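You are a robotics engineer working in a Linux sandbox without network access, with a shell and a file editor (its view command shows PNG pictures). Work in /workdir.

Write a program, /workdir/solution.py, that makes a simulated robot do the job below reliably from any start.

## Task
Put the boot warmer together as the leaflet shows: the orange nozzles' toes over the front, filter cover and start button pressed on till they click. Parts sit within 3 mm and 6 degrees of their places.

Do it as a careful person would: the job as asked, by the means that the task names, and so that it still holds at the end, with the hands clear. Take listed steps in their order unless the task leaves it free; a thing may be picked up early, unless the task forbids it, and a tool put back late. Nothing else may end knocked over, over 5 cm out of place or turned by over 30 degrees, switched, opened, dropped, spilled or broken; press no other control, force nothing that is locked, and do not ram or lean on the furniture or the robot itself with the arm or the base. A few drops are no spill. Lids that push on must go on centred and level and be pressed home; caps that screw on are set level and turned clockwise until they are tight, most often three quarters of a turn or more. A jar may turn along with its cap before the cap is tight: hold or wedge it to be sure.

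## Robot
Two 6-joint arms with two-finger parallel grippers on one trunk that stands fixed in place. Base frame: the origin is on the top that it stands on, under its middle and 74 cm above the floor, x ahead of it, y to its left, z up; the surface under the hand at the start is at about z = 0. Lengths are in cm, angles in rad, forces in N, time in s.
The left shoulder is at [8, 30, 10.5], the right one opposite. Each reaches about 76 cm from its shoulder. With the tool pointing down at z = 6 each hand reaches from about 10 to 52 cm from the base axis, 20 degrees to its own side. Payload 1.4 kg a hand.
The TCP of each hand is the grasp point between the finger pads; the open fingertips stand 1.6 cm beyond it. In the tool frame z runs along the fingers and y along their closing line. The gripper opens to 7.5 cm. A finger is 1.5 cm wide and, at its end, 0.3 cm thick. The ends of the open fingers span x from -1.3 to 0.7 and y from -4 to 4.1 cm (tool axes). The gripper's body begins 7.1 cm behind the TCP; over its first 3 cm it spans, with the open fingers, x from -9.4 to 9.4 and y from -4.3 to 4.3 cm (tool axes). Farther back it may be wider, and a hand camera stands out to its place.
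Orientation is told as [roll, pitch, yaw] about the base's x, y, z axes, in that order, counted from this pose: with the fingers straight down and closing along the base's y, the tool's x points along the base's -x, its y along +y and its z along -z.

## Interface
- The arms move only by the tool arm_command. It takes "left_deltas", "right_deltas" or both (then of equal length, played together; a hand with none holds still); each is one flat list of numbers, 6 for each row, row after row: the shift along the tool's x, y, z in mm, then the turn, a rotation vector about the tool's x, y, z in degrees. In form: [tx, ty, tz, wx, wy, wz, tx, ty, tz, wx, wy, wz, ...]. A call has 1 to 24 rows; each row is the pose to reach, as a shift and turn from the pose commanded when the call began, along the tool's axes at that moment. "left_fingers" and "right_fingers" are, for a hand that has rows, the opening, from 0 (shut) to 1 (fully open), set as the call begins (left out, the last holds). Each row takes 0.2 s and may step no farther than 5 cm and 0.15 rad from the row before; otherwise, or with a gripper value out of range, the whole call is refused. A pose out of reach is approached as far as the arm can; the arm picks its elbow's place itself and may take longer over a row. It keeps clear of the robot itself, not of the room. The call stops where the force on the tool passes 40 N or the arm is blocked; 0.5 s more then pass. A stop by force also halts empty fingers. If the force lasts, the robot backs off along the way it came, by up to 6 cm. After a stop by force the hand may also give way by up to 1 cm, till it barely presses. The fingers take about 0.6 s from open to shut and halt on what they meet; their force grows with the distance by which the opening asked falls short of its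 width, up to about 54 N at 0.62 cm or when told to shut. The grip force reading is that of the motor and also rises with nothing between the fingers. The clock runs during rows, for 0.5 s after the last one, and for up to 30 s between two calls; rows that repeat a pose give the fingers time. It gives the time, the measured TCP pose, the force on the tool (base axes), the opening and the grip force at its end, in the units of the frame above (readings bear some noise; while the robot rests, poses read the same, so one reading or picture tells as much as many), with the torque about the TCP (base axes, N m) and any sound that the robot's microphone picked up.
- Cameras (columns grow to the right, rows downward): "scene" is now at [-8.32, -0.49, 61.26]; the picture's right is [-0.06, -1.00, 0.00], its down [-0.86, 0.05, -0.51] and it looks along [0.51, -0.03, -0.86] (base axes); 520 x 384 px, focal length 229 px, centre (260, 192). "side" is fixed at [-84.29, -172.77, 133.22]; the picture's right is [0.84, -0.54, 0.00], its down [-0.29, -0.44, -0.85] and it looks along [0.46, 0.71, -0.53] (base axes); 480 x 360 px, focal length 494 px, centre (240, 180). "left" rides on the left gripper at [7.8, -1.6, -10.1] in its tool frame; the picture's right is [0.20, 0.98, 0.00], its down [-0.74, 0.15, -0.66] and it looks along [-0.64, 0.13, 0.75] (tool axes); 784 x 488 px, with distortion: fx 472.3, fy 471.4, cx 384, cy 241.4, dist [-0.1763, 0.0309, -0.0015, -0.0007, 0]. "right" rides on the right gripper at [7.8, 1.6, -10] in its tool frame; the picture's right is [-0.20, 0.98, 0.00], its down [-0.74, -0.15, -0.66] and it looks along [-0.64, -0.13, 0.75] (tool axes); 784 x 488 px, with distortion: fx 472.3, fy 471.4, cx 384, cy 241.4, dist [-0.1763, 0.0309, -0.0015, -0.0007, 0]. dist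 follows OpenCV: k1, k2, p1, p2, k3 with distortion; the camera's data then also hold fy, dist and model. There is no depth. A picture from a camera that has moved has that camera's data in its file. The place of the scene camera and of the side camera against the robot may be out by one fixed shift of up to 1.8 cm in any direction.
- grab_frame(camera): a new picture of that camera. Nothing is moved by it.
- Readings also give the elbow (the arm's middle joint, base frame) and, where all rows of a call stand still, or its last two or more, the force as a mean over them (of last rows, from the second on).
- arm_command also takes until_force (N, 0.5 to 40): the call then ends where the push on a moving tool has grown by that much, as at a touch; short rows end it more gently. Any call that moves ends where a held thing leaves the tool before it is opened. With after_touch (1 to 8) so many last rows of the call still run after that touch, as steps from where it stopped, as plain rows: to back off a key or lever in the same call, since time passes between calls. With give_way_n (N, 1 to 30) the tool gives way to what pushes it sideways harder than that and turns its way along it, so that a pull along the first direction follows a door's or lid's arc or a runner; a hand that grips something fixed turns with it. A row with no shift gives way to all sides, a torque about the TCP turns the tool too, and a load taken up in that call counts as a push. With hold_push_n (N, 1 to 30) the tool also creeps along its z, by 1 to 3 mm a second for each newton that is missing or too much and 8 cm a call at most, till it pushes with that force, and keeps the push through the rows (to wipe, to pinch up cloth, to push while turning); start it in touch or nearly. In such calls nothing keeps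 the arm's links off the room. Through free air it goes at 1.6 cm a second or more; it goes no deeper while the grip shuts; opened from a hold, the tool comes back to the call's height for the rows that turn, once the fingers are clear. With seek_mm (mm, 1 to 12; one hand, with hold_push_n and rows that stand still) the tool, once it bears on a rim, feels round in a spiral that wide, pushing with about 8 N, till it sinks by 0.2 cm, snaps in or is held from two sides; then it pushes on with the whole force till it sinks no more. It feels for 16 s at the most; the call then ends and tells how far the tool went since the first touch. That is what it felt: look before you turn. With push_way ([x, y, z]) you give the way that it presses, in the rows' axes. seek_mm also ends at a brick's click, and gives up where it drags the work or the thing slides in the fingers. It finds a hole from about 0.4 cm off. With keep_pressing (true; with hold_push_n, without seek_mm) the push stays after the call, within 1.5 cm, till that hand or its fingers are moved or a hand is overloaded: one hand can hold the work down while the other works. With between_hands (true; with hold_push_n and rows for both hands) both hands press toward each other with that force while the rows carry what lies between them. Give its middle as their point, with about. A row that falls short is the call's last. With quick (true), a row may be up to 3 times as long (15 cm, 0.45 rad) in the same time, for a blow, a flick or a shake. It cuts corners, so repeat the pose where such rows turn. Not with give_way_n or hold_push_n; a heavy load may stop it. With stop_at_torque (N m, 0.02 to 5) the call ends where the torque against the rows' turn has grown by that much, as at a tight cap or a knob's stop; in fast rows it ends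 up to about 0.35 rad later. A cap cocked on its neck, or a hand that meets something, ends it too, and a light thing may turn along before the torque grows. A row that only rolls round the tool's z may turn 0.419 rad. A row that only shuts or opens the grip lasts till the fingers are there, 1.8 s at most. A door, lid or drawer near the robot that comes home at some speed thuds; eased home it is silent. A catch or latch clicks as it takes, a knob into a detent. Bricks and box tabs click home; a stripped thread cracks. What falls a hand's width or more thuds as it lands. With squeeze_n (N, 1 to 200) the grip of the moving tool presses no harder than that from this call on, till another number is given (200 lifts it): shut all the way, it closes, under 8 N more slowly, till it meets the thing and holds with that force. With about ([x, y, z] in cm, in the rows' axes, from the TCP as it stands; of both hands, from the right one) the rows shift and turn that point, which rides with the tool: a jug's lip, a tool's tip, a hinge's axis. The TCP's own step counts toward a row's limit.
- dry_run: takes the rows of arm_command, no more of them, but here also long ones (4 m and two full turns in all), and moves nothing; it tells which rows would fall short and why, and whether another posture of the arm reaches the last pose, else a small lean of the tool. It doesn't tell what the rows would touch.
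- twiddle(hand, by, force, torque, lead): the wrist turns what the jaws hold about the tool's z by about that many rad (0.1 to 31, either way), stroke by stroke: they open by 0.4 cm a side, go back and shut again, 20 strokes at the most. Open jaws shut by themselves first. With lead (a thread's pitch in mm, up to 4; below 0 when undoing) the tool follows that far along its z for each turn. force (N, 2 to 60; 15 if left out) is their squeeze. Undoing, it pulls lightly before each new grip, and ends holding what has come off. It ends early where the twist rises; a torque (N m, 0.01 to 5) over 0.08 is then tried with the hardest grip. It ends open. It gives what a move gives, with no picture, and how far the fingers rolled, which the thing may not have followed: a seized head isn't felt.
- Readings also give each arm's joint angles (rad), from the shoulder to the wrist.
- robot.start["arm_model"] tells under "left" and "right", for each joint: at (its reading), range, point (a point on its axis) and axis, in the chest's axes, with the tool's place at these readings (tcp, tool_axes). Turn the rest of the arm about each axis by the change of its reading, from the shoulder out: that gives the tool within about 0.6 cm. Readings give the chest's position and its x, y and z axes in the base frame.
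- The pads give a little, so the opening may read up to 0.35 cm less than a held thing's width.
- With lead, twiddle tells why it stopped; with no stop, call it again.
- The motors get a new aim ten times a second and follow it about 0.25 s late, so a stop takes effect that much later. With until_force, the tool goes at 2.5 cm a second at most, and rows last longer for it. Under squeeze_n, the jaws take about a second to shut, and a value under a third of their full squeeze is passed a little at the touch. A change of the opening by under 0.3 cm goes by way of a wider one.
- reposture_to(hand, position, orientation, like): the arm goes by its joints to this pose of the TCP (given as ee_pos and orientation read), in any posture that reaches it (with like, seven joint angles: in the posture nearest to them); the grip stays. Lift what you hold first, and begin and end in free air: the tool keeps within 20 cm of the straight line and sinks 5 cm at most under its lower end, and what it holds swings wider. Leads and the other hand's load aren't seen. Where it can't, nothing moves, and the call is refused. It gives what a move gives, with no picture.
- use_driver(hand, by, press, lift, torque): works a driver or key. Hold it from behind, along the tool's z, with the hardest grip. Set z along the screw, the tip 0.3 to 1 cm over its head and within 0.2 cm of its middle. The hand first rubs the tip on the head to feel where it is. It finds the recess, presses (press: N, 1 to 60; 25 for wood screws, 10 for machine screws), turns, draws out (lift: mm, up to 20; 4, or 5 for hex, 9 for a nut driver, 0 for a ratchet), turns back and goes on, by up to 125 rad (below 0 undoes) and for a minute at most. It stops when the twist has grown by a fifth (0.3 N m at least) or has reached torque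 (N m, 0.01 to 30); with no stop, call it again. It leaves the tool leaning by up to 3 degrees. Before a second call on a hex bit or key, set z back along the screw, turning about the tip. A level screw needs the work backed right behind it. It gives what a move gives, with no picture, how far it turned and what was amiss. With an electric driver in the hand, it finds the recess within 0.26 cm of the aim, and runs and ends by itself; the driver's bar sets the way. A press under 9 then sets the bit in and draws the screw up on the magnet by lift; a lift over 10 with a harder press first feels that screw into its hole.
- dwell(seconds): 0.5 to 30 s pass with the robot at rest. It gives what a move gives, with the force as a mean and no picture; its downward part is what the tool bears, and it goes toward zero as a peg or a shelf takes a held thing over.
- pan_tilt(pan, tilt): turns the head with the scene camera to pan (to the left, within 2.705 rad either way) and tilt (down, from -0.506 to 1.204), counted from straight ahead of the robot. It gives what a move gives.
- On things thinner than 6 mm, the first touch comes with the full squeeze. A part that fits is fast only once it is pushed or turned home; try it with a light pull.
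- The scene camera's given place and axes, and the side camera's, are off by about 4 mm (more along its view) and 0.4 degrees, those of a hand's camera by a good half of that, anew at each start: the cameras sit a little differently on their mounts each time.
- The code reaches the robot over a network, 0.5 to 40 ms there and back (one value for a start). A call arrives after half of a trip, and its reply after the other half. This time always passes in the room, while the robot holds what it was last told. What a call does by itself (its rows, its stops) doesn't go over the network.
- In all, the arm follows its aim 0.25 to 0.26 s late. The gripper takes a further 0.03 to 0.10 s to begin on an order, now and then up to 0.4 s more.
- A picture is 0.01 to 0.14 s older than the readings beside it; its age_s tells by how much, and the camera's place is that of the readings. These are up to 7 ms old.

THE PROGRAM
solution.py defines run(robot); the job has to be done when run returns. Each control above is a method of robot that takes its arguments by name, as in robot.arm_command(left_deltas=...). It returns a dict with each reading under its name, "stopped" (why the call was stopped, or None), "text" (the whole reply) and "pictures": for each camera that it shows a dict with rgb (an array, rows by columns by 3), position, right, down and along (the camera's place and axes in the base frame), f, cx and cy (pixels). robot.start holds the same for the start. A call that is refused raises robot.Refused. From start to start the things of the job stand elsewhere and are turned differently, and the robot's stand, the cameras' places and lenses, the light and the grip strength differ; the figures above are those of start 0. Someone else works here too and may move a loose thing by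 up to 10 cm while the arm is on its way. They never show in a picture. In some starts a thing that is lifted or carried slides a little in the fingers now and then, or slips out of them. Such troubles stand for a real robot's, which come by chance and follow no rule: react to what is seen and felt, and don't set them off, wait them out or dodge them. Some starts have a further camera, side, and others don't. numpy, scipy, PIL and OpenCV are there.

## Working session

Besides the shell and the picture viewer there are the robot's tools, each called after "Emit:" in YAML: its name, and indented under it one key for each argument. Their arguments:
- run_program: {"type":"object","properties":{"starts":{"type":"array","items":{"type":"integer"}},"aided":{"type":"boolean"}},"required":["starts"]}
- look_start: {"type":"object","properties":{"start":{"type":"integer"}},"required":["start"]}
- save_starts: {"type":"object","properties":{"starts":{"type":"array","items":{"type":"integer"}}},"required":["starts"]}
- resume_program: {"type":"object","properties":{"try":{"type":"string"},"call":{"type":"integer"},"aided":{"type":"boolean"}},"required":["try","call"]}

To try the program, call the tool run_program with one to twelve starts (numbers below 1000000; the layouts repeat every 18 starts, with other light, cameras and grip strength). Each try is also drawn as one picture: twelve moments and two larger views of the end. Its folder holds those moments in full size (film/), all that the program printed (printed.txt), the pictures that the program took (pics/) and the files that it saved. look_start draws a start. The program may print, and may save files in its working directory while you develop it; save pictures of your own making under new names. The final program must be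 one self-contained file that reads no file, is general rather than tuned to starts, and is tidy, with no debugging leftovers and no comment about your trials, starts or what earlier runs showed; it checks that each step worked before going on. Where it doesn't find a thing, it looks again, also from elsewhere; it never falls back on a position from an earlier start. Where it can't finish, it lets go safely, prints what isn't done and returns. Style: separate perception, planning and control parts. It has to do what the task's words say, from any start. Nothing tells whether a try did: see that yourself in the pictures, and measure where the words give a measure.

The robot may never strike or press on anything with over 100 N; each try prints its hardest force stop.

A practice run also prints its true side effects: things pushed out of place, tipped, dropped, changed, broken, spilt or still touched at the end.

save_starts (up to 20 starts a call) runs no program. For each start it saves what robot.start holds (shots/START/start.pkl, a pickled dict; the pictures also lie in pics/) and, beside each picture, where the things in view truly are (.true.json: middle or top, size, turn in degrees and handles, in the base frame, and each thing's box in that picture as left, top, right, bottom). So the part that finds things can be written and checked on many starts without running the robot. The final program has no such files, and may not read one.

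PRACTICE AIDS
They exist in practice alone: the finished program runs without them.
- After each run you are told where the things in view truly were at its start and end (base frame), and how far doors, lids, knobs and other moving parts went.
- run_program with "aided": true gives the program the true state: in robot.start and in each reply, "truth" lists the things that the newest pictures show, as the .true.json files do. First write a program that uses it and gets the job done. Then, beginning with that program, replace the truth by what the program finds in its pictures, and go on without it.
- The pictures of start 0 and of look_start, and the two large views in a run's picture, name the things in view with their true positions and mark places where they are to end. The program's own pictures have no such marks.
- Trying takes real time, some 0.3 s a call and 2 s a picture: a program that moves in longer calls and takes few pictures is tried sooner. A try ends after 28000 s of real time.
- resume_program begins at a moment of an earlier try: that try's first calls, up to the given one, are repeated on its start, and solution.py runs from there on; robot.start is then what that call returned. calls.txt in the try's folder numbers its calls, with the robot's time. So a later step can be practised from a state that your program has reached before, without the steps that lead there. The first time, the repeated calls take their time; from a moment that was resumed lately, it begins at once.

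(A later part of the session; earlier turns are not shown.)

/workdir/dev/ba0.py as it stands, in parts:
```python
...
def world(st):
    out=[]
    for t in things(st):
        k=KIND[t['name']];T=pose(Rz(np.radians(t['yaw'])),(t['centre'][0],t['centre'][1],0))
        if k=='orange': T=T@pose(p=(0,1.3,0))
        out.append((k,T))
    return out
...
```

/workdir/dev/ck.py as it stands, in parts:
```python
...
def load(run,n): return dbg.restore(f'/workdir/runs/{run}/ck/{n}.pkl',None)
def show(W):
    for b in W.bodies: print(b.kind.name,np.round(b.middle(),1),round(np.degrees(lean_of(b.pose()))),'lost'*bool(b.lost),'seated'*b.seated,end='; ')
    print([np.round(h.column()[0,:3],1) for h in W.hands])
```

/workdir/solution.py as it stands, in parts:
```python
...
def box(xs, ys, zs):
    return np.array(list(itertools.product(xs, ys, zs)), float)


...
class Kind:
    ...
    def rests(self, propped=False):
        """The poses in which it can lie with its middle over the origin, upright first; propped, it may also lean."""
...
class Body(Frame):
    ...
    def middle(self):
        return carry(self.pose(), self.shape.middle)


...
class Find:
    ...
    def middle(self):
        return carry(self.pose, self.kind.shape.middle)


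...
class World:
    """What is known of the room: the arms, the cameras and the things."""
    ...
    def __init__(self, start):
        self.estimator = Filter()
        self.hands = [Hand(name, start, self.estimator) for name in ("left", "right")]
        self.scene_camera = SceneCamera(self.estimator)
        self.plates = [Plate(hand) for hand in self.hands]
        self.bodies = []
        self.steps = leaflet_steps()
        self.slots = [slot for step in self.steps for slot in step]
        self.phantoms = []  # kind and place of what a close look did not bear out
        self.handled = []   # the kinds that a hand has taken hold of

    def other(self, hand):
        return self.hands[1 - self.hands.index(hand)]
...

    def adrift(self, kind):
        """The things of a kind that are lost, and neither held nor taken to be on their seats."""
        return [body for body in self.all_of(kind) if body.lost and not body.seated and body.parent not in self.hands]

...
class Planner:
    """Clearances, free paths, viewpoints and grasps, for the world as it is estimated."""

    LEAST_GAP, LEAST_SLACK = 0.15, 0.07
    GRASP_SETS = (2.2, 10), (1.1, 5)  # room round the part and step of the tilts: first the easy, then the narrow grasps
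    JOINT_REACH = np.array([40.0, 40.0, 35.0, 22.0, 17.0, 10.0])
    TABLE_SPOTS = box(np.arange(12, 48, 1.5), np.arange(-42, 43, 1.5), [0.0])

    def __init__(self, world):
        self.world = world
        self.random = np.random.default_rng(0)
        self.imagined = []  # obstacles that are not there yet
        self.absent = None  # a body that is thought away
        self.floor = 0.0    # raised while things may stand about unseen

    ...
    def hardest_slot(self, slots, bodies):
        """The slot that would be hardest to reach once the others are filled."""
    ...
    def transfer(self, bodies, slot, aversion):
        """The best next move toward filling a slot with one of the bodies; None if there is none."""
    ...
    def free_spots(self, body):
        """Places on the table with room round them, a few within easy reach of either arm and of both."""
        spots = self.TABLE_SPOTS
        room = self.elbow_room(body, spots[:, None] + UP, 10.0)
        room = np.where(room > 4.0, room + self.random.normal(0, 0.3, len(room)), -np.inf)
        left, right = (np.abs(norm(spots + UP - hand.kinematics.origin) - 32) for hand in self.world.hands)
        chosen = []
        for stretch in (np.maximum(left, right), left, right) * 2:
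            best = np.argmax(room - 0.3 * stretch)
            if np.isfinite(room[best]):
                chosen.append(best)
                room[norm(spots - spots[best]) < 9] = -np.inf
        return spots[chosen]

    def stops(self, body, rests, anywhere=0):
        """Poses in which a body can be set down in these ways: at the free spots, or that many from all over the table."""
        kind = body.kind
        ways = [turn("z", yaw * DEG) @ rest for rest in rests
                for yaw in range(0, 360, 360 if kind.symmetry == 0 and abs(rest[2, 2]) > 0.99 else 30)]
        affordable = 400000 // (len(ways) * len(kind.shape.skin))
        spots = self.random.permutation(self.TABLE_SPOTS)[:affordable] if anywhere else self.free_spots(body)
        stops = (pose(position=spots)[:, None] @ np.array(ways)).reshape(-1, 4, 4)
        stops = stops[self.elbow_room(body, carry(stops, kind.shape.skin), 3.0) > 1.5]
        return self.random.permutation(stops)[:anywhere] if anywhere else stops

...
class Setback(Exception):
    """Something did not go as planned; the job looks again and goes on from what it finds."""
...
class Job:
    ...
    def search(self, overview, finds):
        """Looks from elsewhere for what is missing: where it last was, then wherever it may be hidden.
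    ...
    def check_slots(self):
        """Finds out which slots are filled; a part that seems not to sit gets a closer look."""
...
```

View /tmp/tables.png

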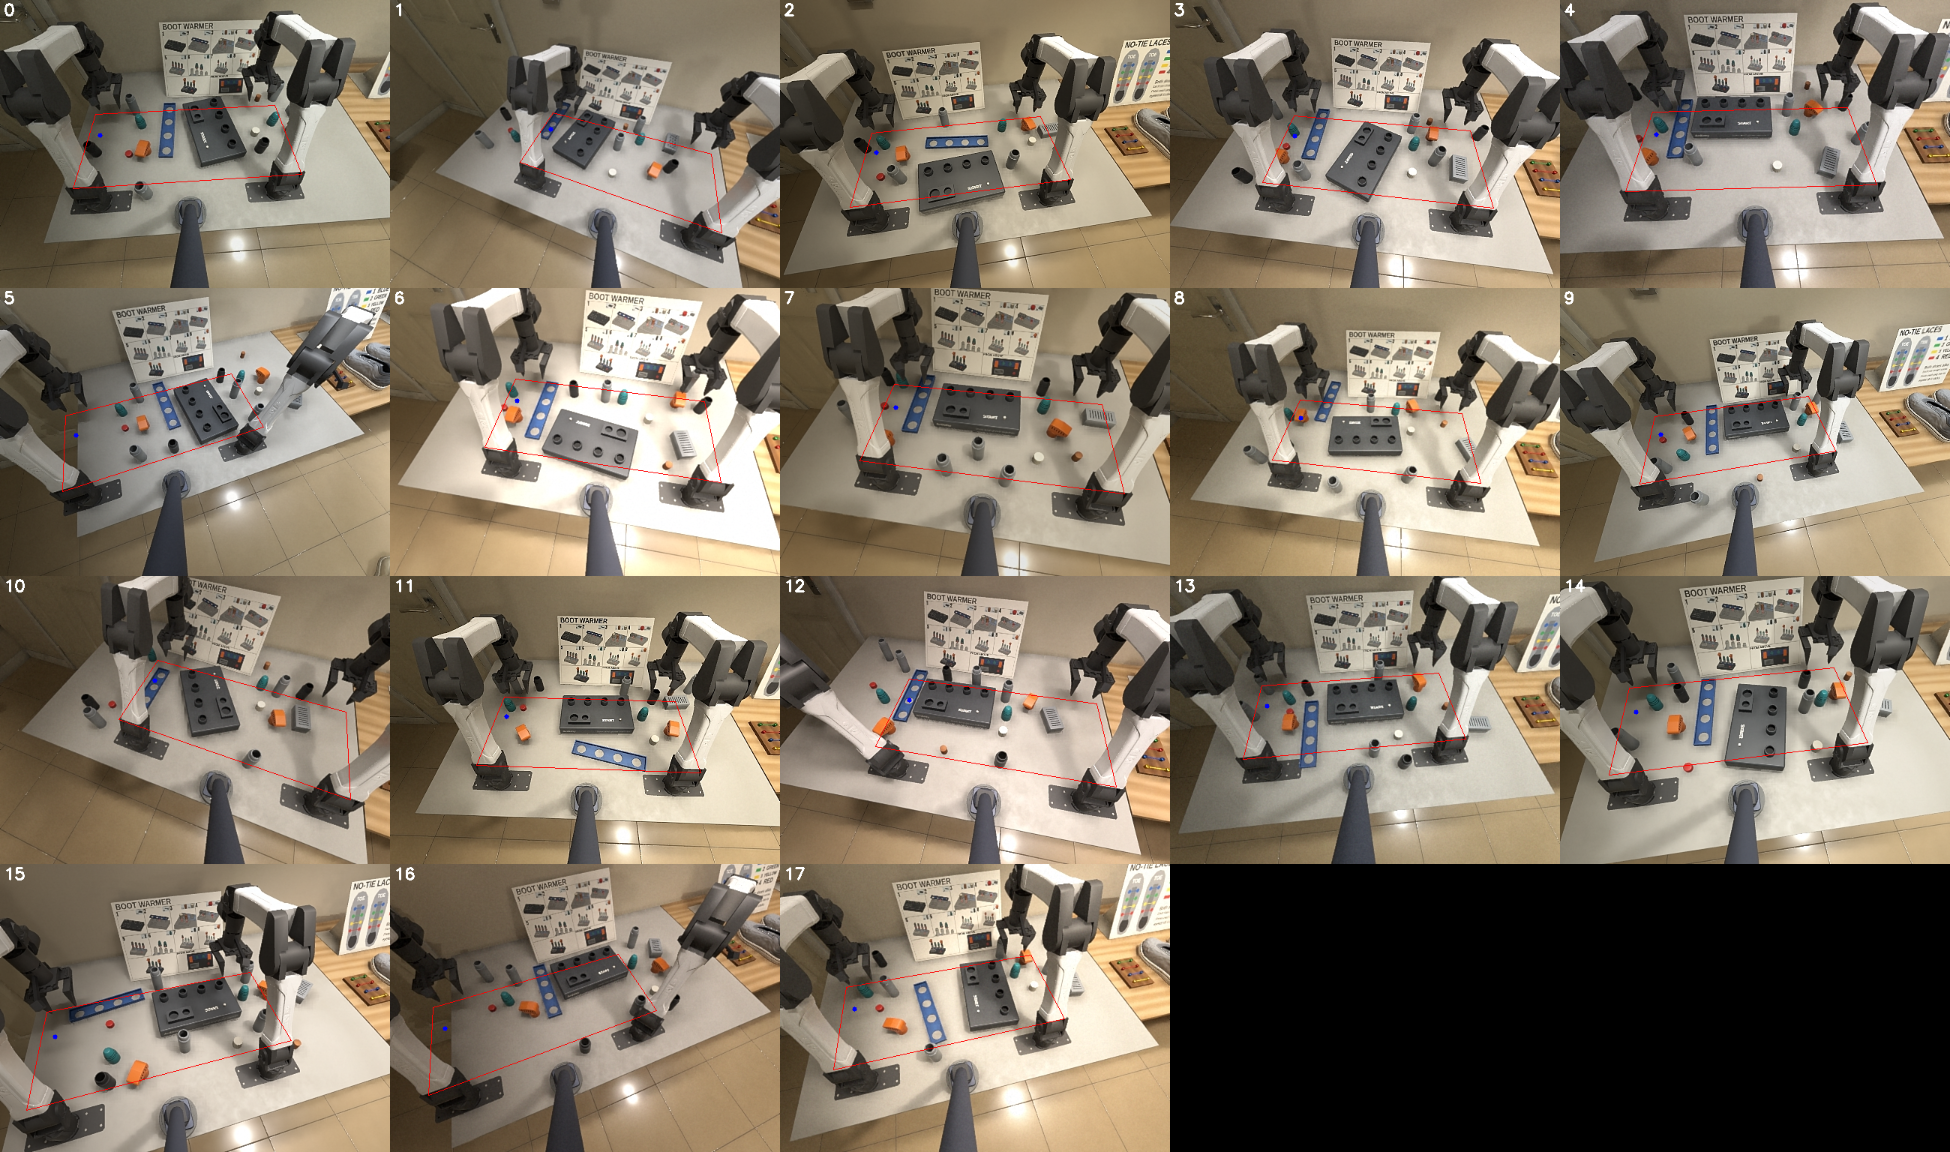

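```bash
cd /workdir && nproc && sed -n 1,20p solution.py && grep -n "class Job" -A135 solution.py | cut -c1-140; grep -n "def foot" -A6 solution.py; grep -n "^POLE_BALLS" -A2 solution.py; grep -n "def middle" -A3 solution.py
```

```text
2
"""Assembles the boot warmer in the order of its leaflet.

The file has five parts: geometry and kinematics, models of the parts, perception
(edge matching feeding one Kalman filter over the parts' poses and the arms' errors),
planning (grasps, free paths) and control (guarded moves, the job itself).
Lengths are in cm and angles in rad; a pose is a 4 x 4 matrix in the base frame.
"""
import itertools
import re
from dataclasses import dataclass, field, replace

import cv2
import numpy as np
from scipy.spatial import ConvexHull
from scipy.spatial.distance import cdist
from scipy.spatial.transform import Rotation

# ======================================================================================
# Geometry and kinematics
# ======================================================================================
2165:class Job:
2166-    """Puts the parts together, one move a round; each round begins with a check of the whole scene."""
2167-
2168-    MOST_ROUNDS, MOST_VIEWS, MOST_TRIES, MOST_FAILURES, MOST_IMPASSES = 70, 16, 6, 12, 2
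2169-    UNSEEN_HEIGHT = 8.5
2170-
2171-    def __init__(self, robot):
2172-        self.robot = robot
2173-        self.world = World(robot.start)
2174-        self.planner = Planner(self.world)
2175-        self.arms = {hand: Arm(robot, hand, self.planner) for hand in self.world.hands}
2176-        self.steps, self.slots = self.world.steps, self.world.slots
2177-        self.transfer = None   # the move of the part that a hand holds
2178-        self.attempts = []     # hand, body and grasp (None for a press) of what was tried and has not worked
2179-        self.uncalibrated, self.sought, self.impasses = list(self.world.hands), None, 0
2180-
2181-    def aversion(self, hand, body, grasp):
2182-        """Extra cost of what resembles a failed attempt; it stays below that of setting a part down on the way."""
2183-        failed = [tried for by, what, tried in self.attempts
2184-                  if by is hand and what is body and (tried is None) == (grasp is None)]
2185-        total = sum(0.7 + (grasp is not None and np.allclose(tried.tool, grasp.tool, atol=0.25)) for tried in failed)
2186-        return STOP_COST * np.tanh(total / STOP_COST)
2187-
2188-    # Looking
2189-
2190-    def look(self, camera, subject=None):
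2191-        """Takes a picture and refines what it shows; also tells whether that includes the subject."""
2192-        reply = self.robot.grab_frame(camera=camera.name)
2193-        sight = self.world.sight(camera, reply["pictures"][camera.name])
2194-        seen = self.world.refresh(sight, subject)
2195-        if subject and subject.lost:
2196-            self.world.give_up(subject)
2197-            self.world.discover(sight)
2198-        return sight, seen
2199-
2200-    def visit(self, target, distance, subject=None, side=0.0):
2201-        """Looks at a point with the nearer free hand that can; returns its sight, or None."""
2202-        hands = [hand for hand in self.world.hands if not hand.held]
2203-        for hand in sorted(hands, key=lambda hand: norm(target - hand.kinematics.origin)):
2204-            if not self.world.other(hand).held:
2205-                self.arms[self.world.other(hand)].park()
2206-            q = self.planner.viewpoint(hand, target, distance, subject, side, margin=6.0)
2207-            if q is not None:
2208-                self.arms[hand].travel(q, FULL_OPENING)
2209-                return self.look(hand.camera, subject)[0]
2210-        return None
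2211-
2212-    def search(self, overview, finds):
2213-        """Looks from elsewhere for what is missing: where it last was, then wherever it may be hidden.
2214-
2215-        What turns up after it was lost gets a second look from another side.
2216-        """
2217-        chances = SearchMap(self.world, overview)
2218-        chances.note(finds, 60)
2219-        for kind in KINDS:
2220-            for body in self.world.adrift(kind):
2221-                body.doubted = True
2222-        for side in np.resize([0, 40, -40], self.MOST_VIEWS) * DEG:
2223-            subject = next(iter(self.world.doubted()), None)
2224-            if subject:
2225-                subject.doubted = False
2226-            elif not self.world.missing():
2227-                break
2228-            sight = self.visit(subject.middle() if subject else chances.best_spot(), 30 if subject else 34, subject, side)
2229-            if sight is not None:
2230-                finds = self.world.discover(sight)
2231-                chances.rule_out(sight)
2232-                chances.note(finds, 30)
2233-
2234-    def calibrate(self, arm):
2235-        """Learns an arm's errors from a few views of the base."""
2236-        for distance, side, tilt in ((34, 0, 30), (26, 45, 20), (26, -45, 40)):
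2237-            q = self.planner.viewpoint(arm.hand, self.world.base.middle(), distance, self.world.base, side * DEG, tilt * DEG, 5.0)
2238-            if q is not None:
2239-                arm.travel(q)
2240-                sight, _ = self.look(arm.hand.camera)
2241-                self.world.see_robot(sight)
2242-                self.world.discover(sight)
2243-        arm.park()
2244-
2245-    def sits(self, body, slot, above=0.0):
2246-        aside, height, angle = self.planner.misfit(body, slot)
2247-        play = 3 * DEG if above and not slot.kind.symmetry else 0.0
2248-        return not body.lost and aside < 0.45 and height < 0.5 + above and angle < 4 * DEG + play
2249-
2250-    def check_slots(self):
2251-        """Finds out which slots are filled; a part that seems not to sit gets a closer look."""
2252-        for slot in reversed(self.slots):
2253-            body = slot.part
2254-            if body in self.world.on_base() and not self.sits(body, slot):
2255-                body.pin(self.world.base, slot.seat)
2256-                if not any(above.below is slot and above.part for above in self.slots):
2257-                    self.visit(body.middle(), 19 + body.shape.radius, body)
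2258-            slot.part = next((other for other in self.world.on_base()
2259-                              if other.kind is slot.kind and self.sits(other, slot)), None)
2260-            if slot.part and not slot.part.seated:
2261-                slot.part.pin(self.world.base, slot.seat)
2262-            if body and body is not slot.part:
2263-                body.seated = body.latched = False
2264-                raise Setback(f"the {slot.kind.name} is not in its place")
2265-
2266-    def check_grip(self):
2267-        """Finds out whether the part that was being carried is still in the fingers."""
2268-        arm, body = self.arms[self.transfer.hand], self.transfer.body
2269-        arm.grip(0)
2270-        if arm.hand.opening < min(1.0, self.transfer.grasp.width - 0.5):
2271-            print(f"The {body.kind.name} has fallen.")
2272-            body.set_down(shift(*body.middle()[:2]) @ body.kind.rests()[0], 3.0, 30)
2273-            body.lost = True
2274-            arm.hand.held = self.transfer = None
2275-
2276-    def review(self):
2277-        """Gets the empty hands out of the way and brings all that is known up to date."""
2278-        if self.transfer:
2279-            self.check_grip()
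2280-        for arm in self.arms.values():
2281-            arm.back_off() if arm.hand.held else arm.park()
2282-        sight, _ = self.look(self.world.scene_camera)
2283-        if not self.world.bodies:
2284-            self.world.see_robot(sight)
2285-        finds = self.world.discover(sight)
2286-        try:
2287-            self.planner.floor = self.UNSEEN_HEIGHT if self.world.missing() else 0.0
2288-            while self.uncalibrated and BASE not in self.world.missing() and not self.transfer:
2289-                self.calibrate(self.arms[self.uncalibrated.pop()])
2290-            if self.world.doubted() or self.world.missing() not in ([], self.sought):
2291-                self.search(sight, finds)
2292-                self.world.discover(sight, caution=0.0)
2293-        finally:
2294-            self.planner.floor = 0.0
2295-        self.sought = self.world.missing()
2296-        if BASE in self.sought or self.uncalibrated and not self.transfer:
2297-            self.sought = None
2298-            raise Setback("the base was not to be seen")
2299-        self.check_slots()
2300-        self.park_empty_hands()
819:    def foot(self):
820-        """Balls that cover the room which the robot keeps free round the column and its plate."""
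821-        x, y, _ = self.kinematics.origin
822-        return np.vstack([self.column(), balls_along((x, y - 8, 3), (x, y + 8, 3), 4.0)])
823-
824-    def fingers(self):
825-        return [Finger(self, side) for side in FINGERS]
567:POLE_BALLS = np.vstack([[(0, 0, 0, 7.0)], balls_along((0, 0, 5), (-2, 0, 12), 4.2),
568-                        balls_along((-2, 0, 12), (-15, 0, 45), 2.8), balls_along((-15, 0, 45), (-15, 0, 62), 2.8)])
569-
943:    def middle(self):
944-        return carry(self.pose(), self.shape.middle)
945-
946-
--
966:    def middle(self):
967-        return carry(self.pose, self.kind.shape.middle)
968-
969-
```

```bash
cd /workdir && python3 - <<'E'
import json,glob,cv2,numpy as np
from scipy.spatial import ConvexHull
g=np.array([(x,y) for x in np.arange(12,48,1.5) for y in np.arange(-42,43,1.5)])
tiles=[]
for s in range(18):
    pts=[]
    for f in glob.glob(f'shots/{s}/pics/000_*.true.json'):
        for t in json.load(open(f))['things']:
            if 'centre' in t and t.get('foot_top_z',[9])[0]==0 and any(k in t['name'] for k in ('tube','nozzle','filter','cedar','button','pan','base')): pts.append(t['centre'][:2])
    pts=np.array(pts+[(0,0),(8,30),(8,-30)])
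    h=ConvexHull(pts); ins=(g@h.equations[:,:2].T+h.equations[:,2]).max(1)<0
    print(s,round(ins.mean(),2),end='; ')
    im=cv2.imread(f'shots/{s}/pics/000_scene.png'); c=json.load(open(f'shots/{s}/pics/000_scene.json'))
    P=np.array(c['position']);R=np.array([c['right'],c['down'],c['along']])
    for p in g[ins]:
        q=R@(np.r_[p,0]-P); cv2.circle(im,(int(c['cx']+c['f']*q[0]/q[2]),int(c['cy']+c['f']*q[1]/q[2])),1,(0,0,255),-1)
    cv2.putText(im,str(s),(5,20),0,0.7,(255,255,255),2)
    tiles.append(cv2.resize(im,(390,288)))
tiles+= [tiles[0]*0]*2
cv2.imwrite('/tmp/tables2.png',np.vstack([np.hstack(tiles[i*5:i*5+5]) for i in range(4)]))
E
for r in runs/0[34]*; do echo $r | cut -d_ -f1; done | sort | uniq -c | tr '\n' ' '; for r in runs/03[0-9]_* runs/04[0-5]_*; do echo -n "$r $(grep -o 'real [0-9]*s' $r/log.txt 2>/dev/null| tail -1); "; done | tr ';' '\n' | awk -F'[_ ]' '{k=$2; n[k]++; s[k]=$5} END{for(k in n) print k,n[k],s[k]}' | sort
```

```text
0 0.84; 1 0.79; 2 0.85; 3 0.93; 4 0.9; 5 0.72; 6 0.88; 7 0.87; 8 0.89; 9 0.7; 10 0.81; 11 0.88; 12 0.7; 13 0.76; 14 0.83; 15 0.77; 16 0.79; 17 0.86;      10 runs/030       4 runs/031      10 runs/032       1 runs/033      10 runs/034       1 runs/035      12 runs/036       8 runs/037      10 runs/038       1 runs/039       1 runs/040       1 runs/041       1 runs/042      12 runs/043       4 runs/044       1 runs/045      12 runs/046       1 runs/047      12 runs/048      12 runs/049  1 
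runs/030 9 
runs/031 4 778s
runs/032 10 1117s
runs/033 1 
runs/034 10 1161s
runs/035 1 
runs/036 12 1110s
runs/037 8 1596s
runs/038 10 
runs/039 1 1693s
runs/040 1 154s
runs/041 1 331s
runs/042 1 164s
runs/043 12 
runs/044 4 139s
runs/045 1 
start200 1 
```

View /tmp/tables2.png

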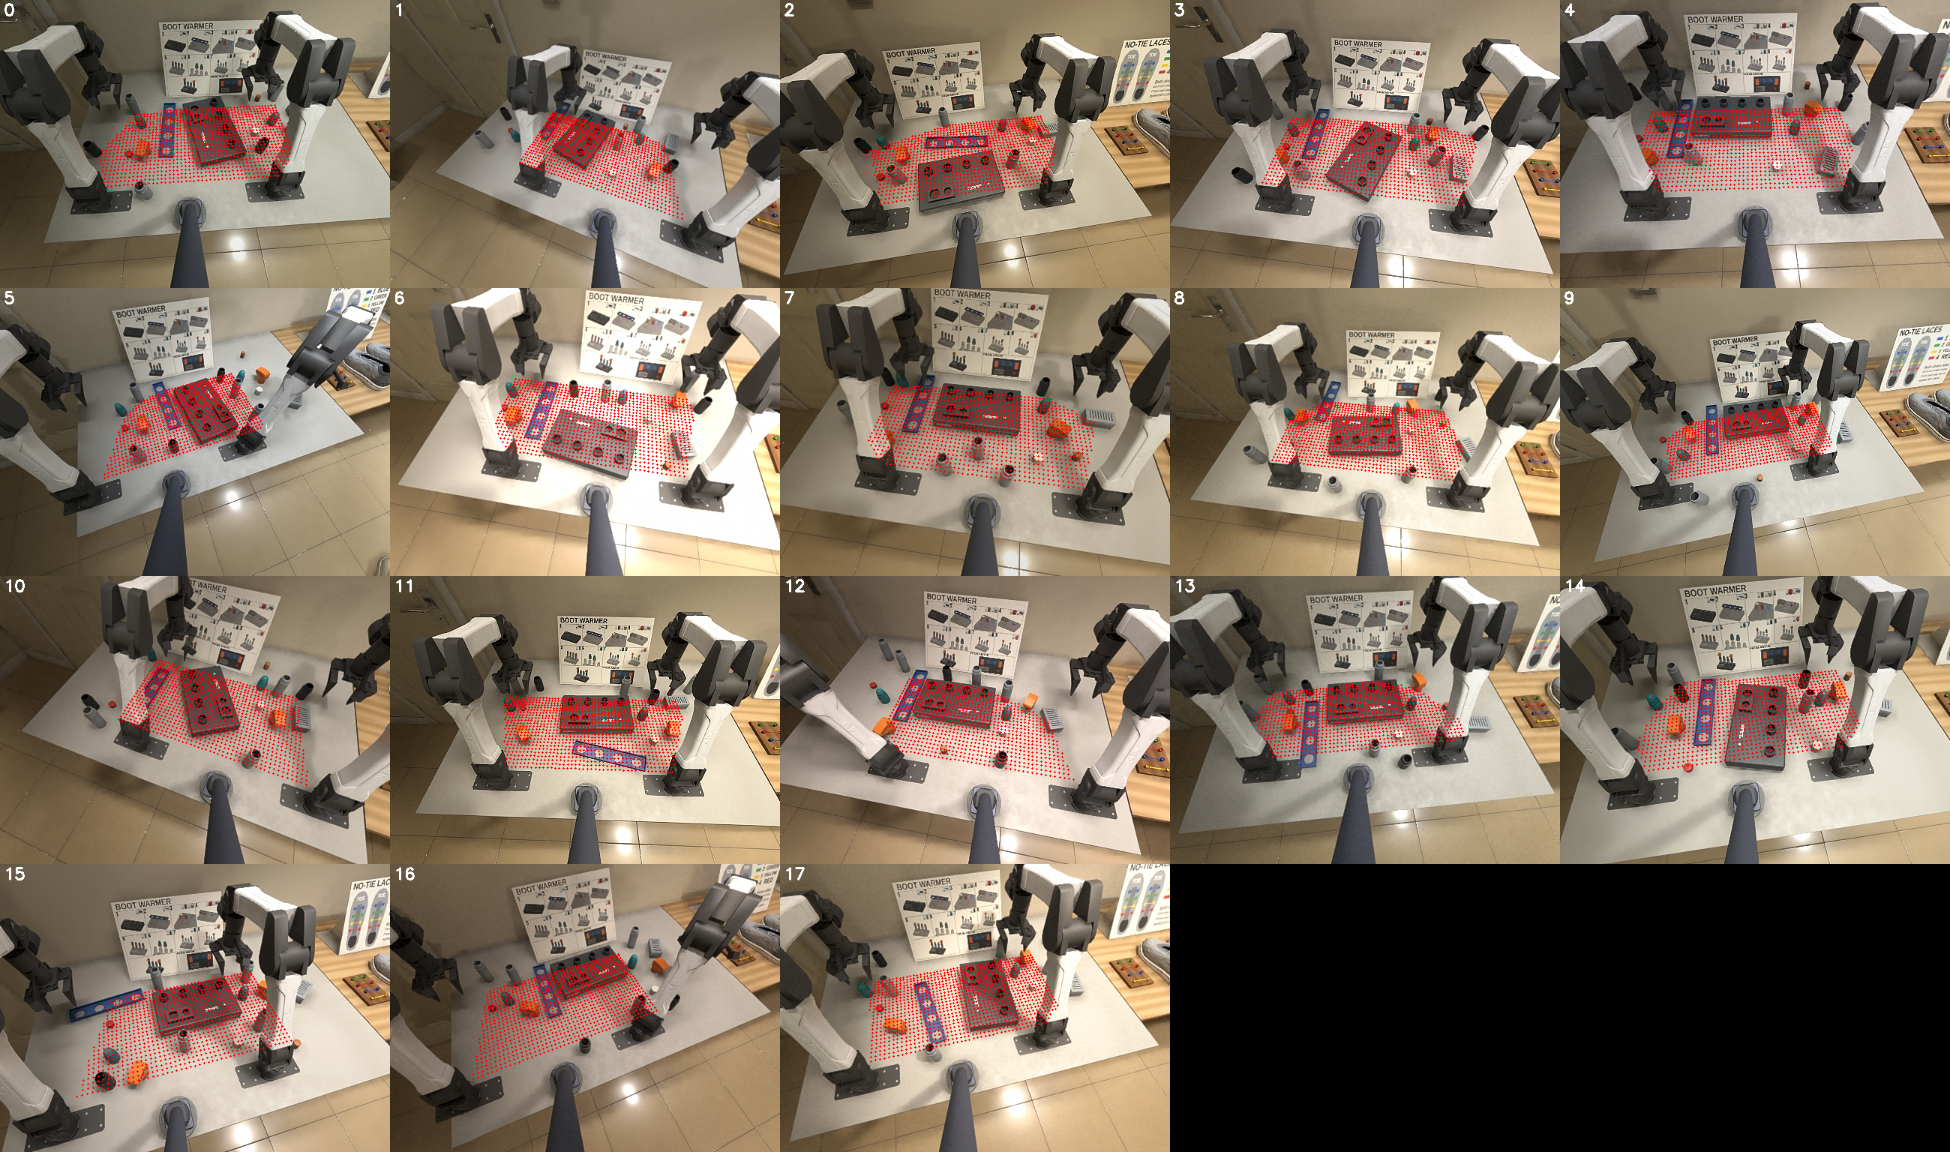

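```bash
cd /workdir && grep -n "class Body" -A52 solution.py | cut -c1-135 | head -64; grep -n "ConvexHull" solution.py; grep -n "def review" -A27 solution.py | tail -6
python3 - <<'E'
s=open('dev/cand_049.py').read()
def sub(a,b):
    global s
    assert s.count(a)==1,(a,s.count(a))
    s=s.replace(a,b)
sub('''        self.handled = []   # the kinds that a hand has taken hold of
''','''        self.handled = []   # the kinds that a hand has taken hold of
        self.footholds = [np.zeros(2)] + [hand.kinematics.origin[:2] for hand in self.hands]
''')
sub('''    def adrift(self, kind):
''','''    def note_footholds(self):
        """Remembers where things stand on the table, for it reaches at least that far."""
        standing = [body for body in self.bodies if body.parent is None and not body.lost and not body.doubted]
        self.footholds += [body.middle()[:2] for body in standing]

    def over_table(self, points):
        """Those of the points that lie between known footholds, and so not beyond the table's edge."""
        sides = ConvexHull(self.footholds).equations
        return points[(points[:, :2] @ sides[:, :2].T + sides[:, 2]).max(1) < 0]

    def adrift(self, kind):
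''')
sub('''    TABLE_SPOTS = box(''','''    HANDY_SPOTS = box(''')
sub('''        spots = self.TABLE_SPOTS
''','''        spots = self.world.over_table(self.HANDY_SPOTS)
''')
sub('''        spots = self.random.permutation(self.TABLE_SPOTS)[:affordable] if anywhere else self.free_spots(body)
''','''        table = self.world.over_table(self.HANDY_SPOTS)
        spots = self.random.permutation(table)[:affordable] if anywhere else self.free_spots(body)
''')
sub('''            raise Setback("the base was not to be seen")
        self.check_slots()
''','''            raise Setback("the base was not to be seen")
        self.world.note_footholds()
        self.check_slots()
''')
open('dev/cand_051.py','w').write(s)
E
diff dev/cand_049.py dev/cand_051.py; cat dev/ck.py; ls runs/050_start311/ck | tr '\n' ' '; grep -n "def plan\b\|def next_move\|def transfer\|def best_transfer\|self.planner\.[a-z_]*(" dev/cand_051.py | cut -c1-150 | tail -22
```

```text
904:class Body(Frame):
905-    """A thing on the table, in a hand or in its place on the base."""
906-
907-    def __init__(self, kind, estimator):
908-        super().__init__(estimator)
909-        self.kind, self.shape = kind, kind.shape
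910-        self.lost = self.doubted = self.seated = self.latched = False
911-
912-    @property
913-    def located(self):
914-        """Whether neither it nor the base that carries it is lost."""
915-        return not self.lost and not (isinstance(self.parent, Body) and self.parent.lost)
916-
917-    def set_down(self, placed, distance, degrees):
918-        """Puts it on the table, uncertain by that much along the table."""
919-        self.attach(None, placed, spreads(0.02, 0.15))
920-        self.loosen(self.sliding(distance, degrees))
921-        self.lost = self.seated = self.latched = False
922-
923-    def pin(self, base, seat):
924-        """Takes it to sit on a seat in the base's frame, where it has little play but to turn."""
925-        yaw = yaw_of(inverse(base.pose() @ seat) @ self.pose())
926-        keyed = self.kind.symmetry == 2
927-        self.attach(base, seat @ turn("z", np.pi * np.round(yaw / np.pi) if keyed else yaw),
928-                    spreads((0.05, 0.05, 0.06), (0.2, 0.2, 0.4 if keyed else 4)))
929-        self.lost, self.seated = False, True
930-
931-    def sliding(self, distance, degrees):
932-        """Covariance of a slide along the table."""
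933-        return reframe(spreads((distance, distance, 0), (0, 0, degrees)), pose(self.pose()[:3, :3].T))
934-
935-    def slack(self):
936-        """Covariance of how it may move unseen: in the fingers, on the base or along the table."""
937-        if isinstance(self.parent, Hand):
938-            return reframe(spreads((0.5, 0.05, 0.5), (0.5, 6, 0.5)), inverse(self.local))
939-        if self.parent is not None or lean_of(self.pose()) > 0.1:
940-            return reframe(spreads(0.5, 5), shift(*self.shape.middle))
941-        return self.sliding(1.0, min(8, 50 / self.shape.radius))
942-
943-    def middle(self):
944-        return carry(self.pose(), self.shape.middle)
945-
946-
947-@dataclass
948-class Match:
949-    """A shape fitted to a picture's edges."""
950-    pose: np.ndarray         # in the camera's frame
951-    information: np.ndarray  # what the edges tell of a twist of that pose
952-    pull: np.ndarray         # the information times the twist that the edges alone ask for
953-    support: float           # share of the outline in view that lies on edges
954-    shown: float             # share of the outline that is in view
955-
956-
14:from scipy.spatial import ConvexHull
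236:            hull = ConvexHull(piece.corners)
2298-            raise Setback("the base was not to be seen")
2299-        self.check_slots()
2300-        self.park_empty_hands()
2301-
2302-    def park_empty_hands(self):
2303-        for arm in self.arms.values():
1235a1236
>         self.footholds = [np.zeros(2)] + [hand.kinematics.origin[:2] for hand in self.hands]
1249a1251,1260
>     def note_footholds(self):
>         """Remembers where things stand on the table, for it reaches at least that far."""
>         standing = [body for body in self.bodies if body.parent is None and not body.lost and not body.doubted]
>         self.footholds += [body.middle()[:2] for body in standing]
> 
>     def over_table(self, points):
>         """Those of the points that lie between known footholds, and so not beyond the table's edge."""
>         sides = ConvexHull(self.footholds).equations
>         return points[(points[:, :2] @ sides[:, :2].T + sides[:, 2]).max(1) < 0]
> 
1558c1569
<     TABLE_SPOTS = box(np.arange(12, 48, 1.5), np.arange(-42, 43, 1.5), [0.0])
---
>     HANDY_SPOTS = box(np.arange(12, 48, 1.5), np.arange(-42, 43, 1.5), [0.0])
1900c1911
<         spots = self.TABLE_SPOTS
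---
>         spots = self.world.over_table(self.HANDY_SPOTS)
1918c1929,1930
<         spots = self.random.permutation(self.TABLE_SPOTS)[:affordable] if anywhere else self.free_spots(body)
---
>         table = self.world.over_table(self.HANDY_SPOTS)
>         spots = self.random.permutation(table)[:affordable] if anywhere else self.free_spots(body)
2298a2311
>         self.world.note_footholds()
import os; os.environ['NOSAVE']='1'
import sol,dbg,pickle,cv2,numpy as np,time,sys
from sol import *
dbg.G.update(vars(sol)); dbg.LOG[0]=open('/dev/null','w')
def load(run,n): return dbg.restore(f'/workdir/runs/{run}/ck/{n}.pkl',None)
def show(W):
    for b in W.bodies: print(b.kind.name,np.round(b.middle(),1),round(np.degrees(lean_of(b.pose()))),'lost'*bool(b.lost),'seated'*b.seated,end='; ')
    print([np.round(h.column()[0,:3],1) for h in W.hands])
110.pkl 138.pkl 149.pkl 175.pkl 190.pkl 214.pkl 235.pkl 258.pkl 279.pkl 303.pkl 325.pkl 349.pkl 370.pkl 391.pkl 4.pkl 438.pkl 486.pkl 53.pkl 533.pkl 538.pkl 551.pkl 564.pkl 577.pkl 590.pkl 603.pkl 616.pkl 629.pkl 642.pkl 655.pkl 666.pkl 702.pkl 79.pkl 2132:            goal = self.planner.way_out(self.hand)
2218:            q = self.planner.viewpoint(hand, target, distance, subject, side, margin=6.0)
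2249:            q = self.planner.viewpoint(arm.hand, self.world.base.middle(), distance, self.world.base, side * DEG, tilt * DEG, 5.0)
2258:        aside, height, angle = self.planner.misfit(body, slot)
2372:        self.arms[transfer.hand].glide(self.planner.retreat(transfer.hand, transfer.body))
2398:        q = self.planner.cross_view(hand, transfer.body)
2399:        if q is None or self.planner.path(hand, q) is None:
2407:        facing = turn("z", yaw_of(inverse(self.planner.seat(slot)) @ transfer.goal))
2410:            return shift(*nudge, height) @ self.planner.seat(slot) @ facing @ inverse(body.local)
2415:                if self.planner.misfit(body, slot)[1] < height + 0.4:
2420:        hover = brim + (HOVER if self.planner.within_reach(hand, tool_at(brim + HOVER)) else LOW_HOVER)
2438:            nudge = self.planner.nudge(hand, body, attempt)
2440:            arm.settle(shift(z=slot.depth + 1 - self.planner.misfit(body, slot)[1]) @ hand.pose(), 0.25, tries=2)
2447:        if norm(start[:3, 3] - hand.pose()[:3, 3]) > 3.0 or self.planner.clearance(hand, q, hand.opening).min() < -0.1:
2496:            slot = self.planner.hardest_slot(slots, loose)
2498:            transfer = self.planner.transfer(loose, slot, self.aversion)
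2500:            transfer = self.planner.detour(loose[0], 1.4, 10, None, self.aversion)
2504:            transfer = next(filter(None, (self.planner.make_room(body, self.aversion) for body in loose)), None)
2515:            transfer = self.planner.onward(self.transfer, [slot for slot in slots if hopeful and not slot.part])
2521:            if presses % 3 < 2 and (plan := self.planner.press_pose(body, self.aversion)):
2568:        if transfer := self.planner.onward(self.transfer, []):
2574:            self.arms[transfer.hand].glide(self.planner.lowest(transfer.hand), 0.6)
```

```bash
cd /workdir/dev && cat > /tmp/t51.py <<'E'
from ck import *
import re,textwrap
src=open('/workdir/dev/cand_051.py').read()
def meth(cls,name):
    m=re.search(r'\n    def %s\(.*?(?=\n\n    def |\n\n\n)'%name,src[src.index('class %s'%cls.__name__):],re.S).group(0)
    ns={}; exec(textwrap.dedent(m),vars(sol),ns); setattr(cls,name,ns[name])
for n in('note_footholds','over_table'): meth(World,n)
for n in('free_spots','stops'): meth(Planner,n)
Planner.HANDY_SPOTS=Planner.TABLE_SPOTS
j=load('050_start311',53); W=j.world
W.footholds=[np.zeros(2)]+[h.kinematics.origin[:2] for h in W.hands]; W.note_footholds(); fh=W.footholds
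print(np.round(fh,0).tolist(), len(W.over_table(Planner.HANDY_SPOTS))/len(Planner.HANDY_SPOTS))
j=load('050_start311',370); W=j.world; W.footholds=list(fh); W.note_footholds(); show(W)
loose=[b for b in W.bodies if 'orange' in b.kind.name]
slots=[s for s in W.slots if s.kind is loose[0].kind]
for s in slots:
    t0=time.time(); t=j.planner.transfer(loose,s,j.aversion)
    print(t.hand.name,np.round(t.body.middle(),1),'slot' if t.slot else 'table',np.round(t.goal[:3,3],1),round(t.cost,1),round(time.time()-t0,1))
print(len(j.planner.stops(loose[0],loose[0].kind.rests()[:1],50)))
E
PYTHONPATH=.:$PYTHONPATH timeout 100 python3 /tmp/t51.py; cd /workdir; cp dev/cand_051.py solution.py; python3 dev/unused.py; grep -c dbg solution.py; awk 'length>130' solution.py | wc -l; python3 -c "import solution"; ls dev/exp.py dev/faults.json 2>&1 | cut -c1-60
for r in 039 033 035 045 031 037; do for d in runs/${r}_*; do echo -n "$d $(stat -c %y $d/solution.py | cut -c12-19) $(stat -c %y $d/printed.txt | cut -c12-19) $(stat -c %w $d | cut -c12-19); "; break; done; echo; done
```

```text
[[0.0, 0.0], [6.0, 30.0], [6.0, -30.0], [28.0, -21.0], [64.0, -16.0], [39.0, 15.0], [30.0, 15.0], [38.0, -56.0], [30.0, -50.0], [44.0, -36.0], [40.0, -45.0], [17.0, -41.0], [45.0, 6.0], [15.0, 11.0], [32.0, -38.0], [57.0, -55.0], [14.0, -3.0], [20.0, -64.0], [28.0, 7.0]] 0.722953216374269
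base [ 28.  -20.8   3.5] 0  ; drip pan [ 27.6 -16.6   5.8] 0  seated; leaflet [ 64.1 -15.7  12.5] 0  ; teal nozzle [ 23.9 -17.1  17.4] 0  seated; start button [ 38.1 -24.7   5.9] 1  seated; orange nozzle [ 38.  -56.    3.2] 0  ; air filter [ 19.5 -26.6   6.7] 1  seated; black tube [ 38.2 -15.3  17.6] 1  seated; teal nozzle [ 31.1 -16.2  17.4] 0  seated; grey tube [ 23.9 -17.1  10.6] 0  seated; grey tube [ 16.8 -17.8  10.6] 0  seated; grey tube [ 31.1 -16.2  10.6] 0  seated; grey tube [ 38.3 -15.3  10.6] 0  seated; cedar cartridge [ 23.9 -26.    6.6] 1  seated; black tube [ 16.8 -17.8  17.6] 0  seated; filter cover [ 21.6 -26.4   7. ] 0  seated; orange nozzle [28.   6.7  3.2] 0  ; [array([ 6. , 30. ,  1.5]), array([  6. , -30. ,   1.5])]
unused ['_', '__len__']
undefined []
[]
0
0
ls: cannot access 'dev/exp.py': No such file or directory
ls: cannot access 'dev/faults.json': No such file or directo
runs/039_start247 12:49:27 13:19:19 12:49:27; 
runs/033_start214 10:06:19 10:06:42 10:06:19; 
runs/035_start221 10:54:08 10:58:49 10:54:08; 
runs/045_start262 14:22:27 14:26:11 14:22:27; 
runs/031_start200 07:54:32 08:25:49 07:54:32; 
runs/037_start239 11:46:00 12:10:50 11:46:00; Traceback (most recent call last):
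  File "/tmp/t51.py", line 18, in <module>
    print(t.hand.name,np.round(t.body.middle(),1),'slot' if t.slot else 'table',np.round(t.goal[:3,3],1),round(t.cost,1),round(time.time()-t0,1))
          ^^^^^^
AttributeError: 'NoneType' object has no attribute 'hand'
```

```bash
cd /workdir/dev && sed -n 2485,2512p ../solution.py && sed -n 1934,2003p ../solution.py && python3 - <<'E'
s=open('/tmp/t51.py').read()
s=s[:s.index('for s in slots:')]+'''
P=j.planner
def rep(t): return None if t is None or t.hand is None else (t.hand.name,np.round(t.body.middle(),1),'slot' if t.slot else 'table',np.round(t.goal[:3,3],1),round(t.cost,1))
print('hardest',slots.index(P.hardest_slot(slots,loose)))
new=World.over_table
for name,f in (('new',new),('old',lambda self,p:p)):
    World.over_table=f
    for s in slots:
        t0=time.time(); print(name,rep(P.transfer(loose,s,j.aversion)),round(time.time()-t0,1),flush=True)
'''
open('/tmp/t51b.py','w').write(s)
E
PYTHONPATH=.:$PYTHONPATH timeout 100 python3 /tmp/t51b.py | tail -5
```

```text
    def open_slots(self):
        """What is left of the first step that is not done."""
        return next(filter(None, ([slot for slot in step if not slot.done] for step in self.steps)), [])

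    def choose(self, slots, loose):
        """The next move toward filling the slots with loose parts; what lies astray on the base is taken first."""
        strays = [body for body in loose if body.parent is self.world.base]
        if strays:
            loose = [max(strays, key=lambda body: body.middle()[2])]
        slots = [slot for slot in slots if any(body.kind is slot.kind for body in loose)]
        if slots:
            slot = self.planner.hardest_slot(slots, loose)
            loose = [body for body in loose if body.kind is slot.kind]
            transfer = self.planner.transfer(loose, slot, self.aversion)
        elif strays:
            transfer = self.planner.detour(loose[0], 1.4, 10, None, self.aversion)
        else:
            raise Impasse("a part is not to be found")
        if transfer is None or not np.isfinite(transfer.cost):
            transfer = next(filter(None, (self.planner.make_room(body, self.aversion) for body in loose)), None)
        if transfer is None:
            raise Impasse(f"there is no way to take the {loose[0].kind.name} to its place")
        return transfer

    def advance(self, slots):
        """Makes one move toward finishing the slots."""
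        unlatched = [slot for slot in slots if slot.part]
        if self.transfer:

    def detour(self, body, room, step, slot, aversion, anywhere=0):
        """The first move of the cheapest way to the slot (if any) that sets the body down for a new grasp."""
        kind, fallen = body.kind, lean_of(body.pose()) > 1.0
        grasps = grasps_of(kind, room, step, fallen, spares=body.parent is not None or room < 2)
        own = np.array([grasp.cost for grasp in grasps])
        stops = self.stops(body, kind.rests() if fallen else kind.rests()[:1], anywhere)
        if not len(stops):
            return Transfer(None, body, None, None, None, None, np.inf)
        goals = (stops[:, None] @ kind.turns()).reshape(-1, 4, 4)
        costs = np.array([self.station_costs(hand, body, grasps, goals, LIFT, False) for hand in self.world.hands])
        at_stop = costs.reshape(2, len(grasps), len(stops), -1).min(3)
        direct = self.slot_costs(body, grasps, slot)[1].min(2) if slot else np.zeros((2, len(grasps)))
        to_go = direct = np.where([grasp.spare for grasp in grasps], np.inf, direct)
        for _ in range(2):
            from_stop = STOP_COST + (at_stop + (to_go + own)[..., None]).min((0, 1))
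            to_go = np.minimum(direct, (at_stop + from_stop).min(2))
        return self.best_move(body, grasps, costs + np.repeat(from_stop, len(kind.turns())), goals, None, aversion)

    def onward(self, transfer, slots):
        """The best goal for a held part as it now sits in the fingers: one of the slots, else the table."""
        hand, body = transfer.hand, transfer.body
        grasp = replace(transfer.grasp, tool=inverse(body.local))

        def move(slot, places):
            goals = (places[:, None] @ body.kind.turns()).reshape(-1, 4, 4)
            rise = slot.depth + slot.hurdle + HOVER if slot else LIFT
            costs = self.station_costs(hand, body, [grasp], shift(z=0.7) @ goals, rise, True)[0]
            costs += 0 if slot else 6 + 4 * lean_of(goals)
            return replace(transfer, grasp=grasp, goal=goals[np.argmin(costs)], slot=slot, cost=costs.min())

        moves = [move(slot, self.seat(slot)[None]) for slot in slots if slot.kind is body.kind]
        for anywhere in (0, 300):
            if len(stops := self.stops(body, body.kind.rests(), anywhere)):
                moves.append(move(None, stops))
            if any(np.isfinite(option.cost) for option in moves):
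                return min(moves, key=lambda option: option.cost)
        return None

    def lowest(self, hand):
        """The pose straight below in which a held part just comes to touch what is under it."""
        tools = between(hand.pose(), shift(z=-30) @ hand.pose(), np.linspace(0, 1, 121))
        q, skin = hand.joints(tools), carry(tools @ hand.held.local, hand.held.shape.skin)
        others = [(body.shape, body.pose()) for body in self.world.bodies if body is not hand.held]
        room = np.minimum(self.gaps(skin, 0.0, others, 1.0), self.clearance(hand, np.nan_to_num(q), hand.opening))
        free = (hand.kinematics.slack(q) > 0) & (np.minimum(room, skin[..., 2].min(1)) > -0.2)
        return tools[max(np.cumprod(free).sum() - 1, 0)]

    def press_pose(self, body, aversion):
        """The hand, and its pose in a part's frame, that presses the middle of its top with shut fingers."""
        azimuths, tilts, _ = box(np.arange(0, 360, 15) * DEG, np.arange(10, 61, 10) * DEG, [0]).T
        tools = shift(z=body.shape.high[2]) @ hand_pose(azimuths, tilts) @ shift(*-FINGER_TIP[1])
        options = []
        for hand in self.world.hands:
            q, cost = self.posture_cost(hand, np.array([shift(z=height) @ body.pose() @ tools for height in (0, LIFT)]))
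            for index in np.nonzero(np.isfinite(cost.max(0)))[0]:
                gap = self.clearance(hand, q[:, index], 0.0, None, [body], 2.0).min()
                reach = norm(hand.kinematics.tool(q[0, index])[:2, 3] - hand.kinematics.origin[:2])
                total = cost[:, index].max() + tilts[index] ** 2 + (2 - gap) ** 2 + reach / 50 + aversion(hand, body, None)
                options += [(total, hand, tools[index])] if gap > self.LEAST_GAP else []
        return min(options, key=lambda option: option[0])[1:] if options else None

    def within_reach(self, hand, tool):
        return np.isfinite(self.posture_cost(hand, tool[None])[1][0])

    def retreat(self, hand, body):
        """Where open fingers go to leave a body: straight back, or up if there is no room for that."""
        for tool in (hand.pose() @ shift(z=-STANDOFF), shift(z=LIFT) @ hand.pose()):
            if self.within_reach(hand, tool) and self.clearance(hand, hand.joints(tool[None]), hand.opening, None, [body])[0] > 0:
                return tool
hardest 0
new None 37.7
new ('right', array([ 38. , -56. ,   3.2]), 'table', array([ 36. , -37.7,   0. ]), np.float64(4.3)) 10.9
old None 34.9
old ('right', array([ 38. , -56. ,   3.2]), 'table', array([ 34.5, -40.7,   0. ]), np.float64(4.3)) 10.9
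```

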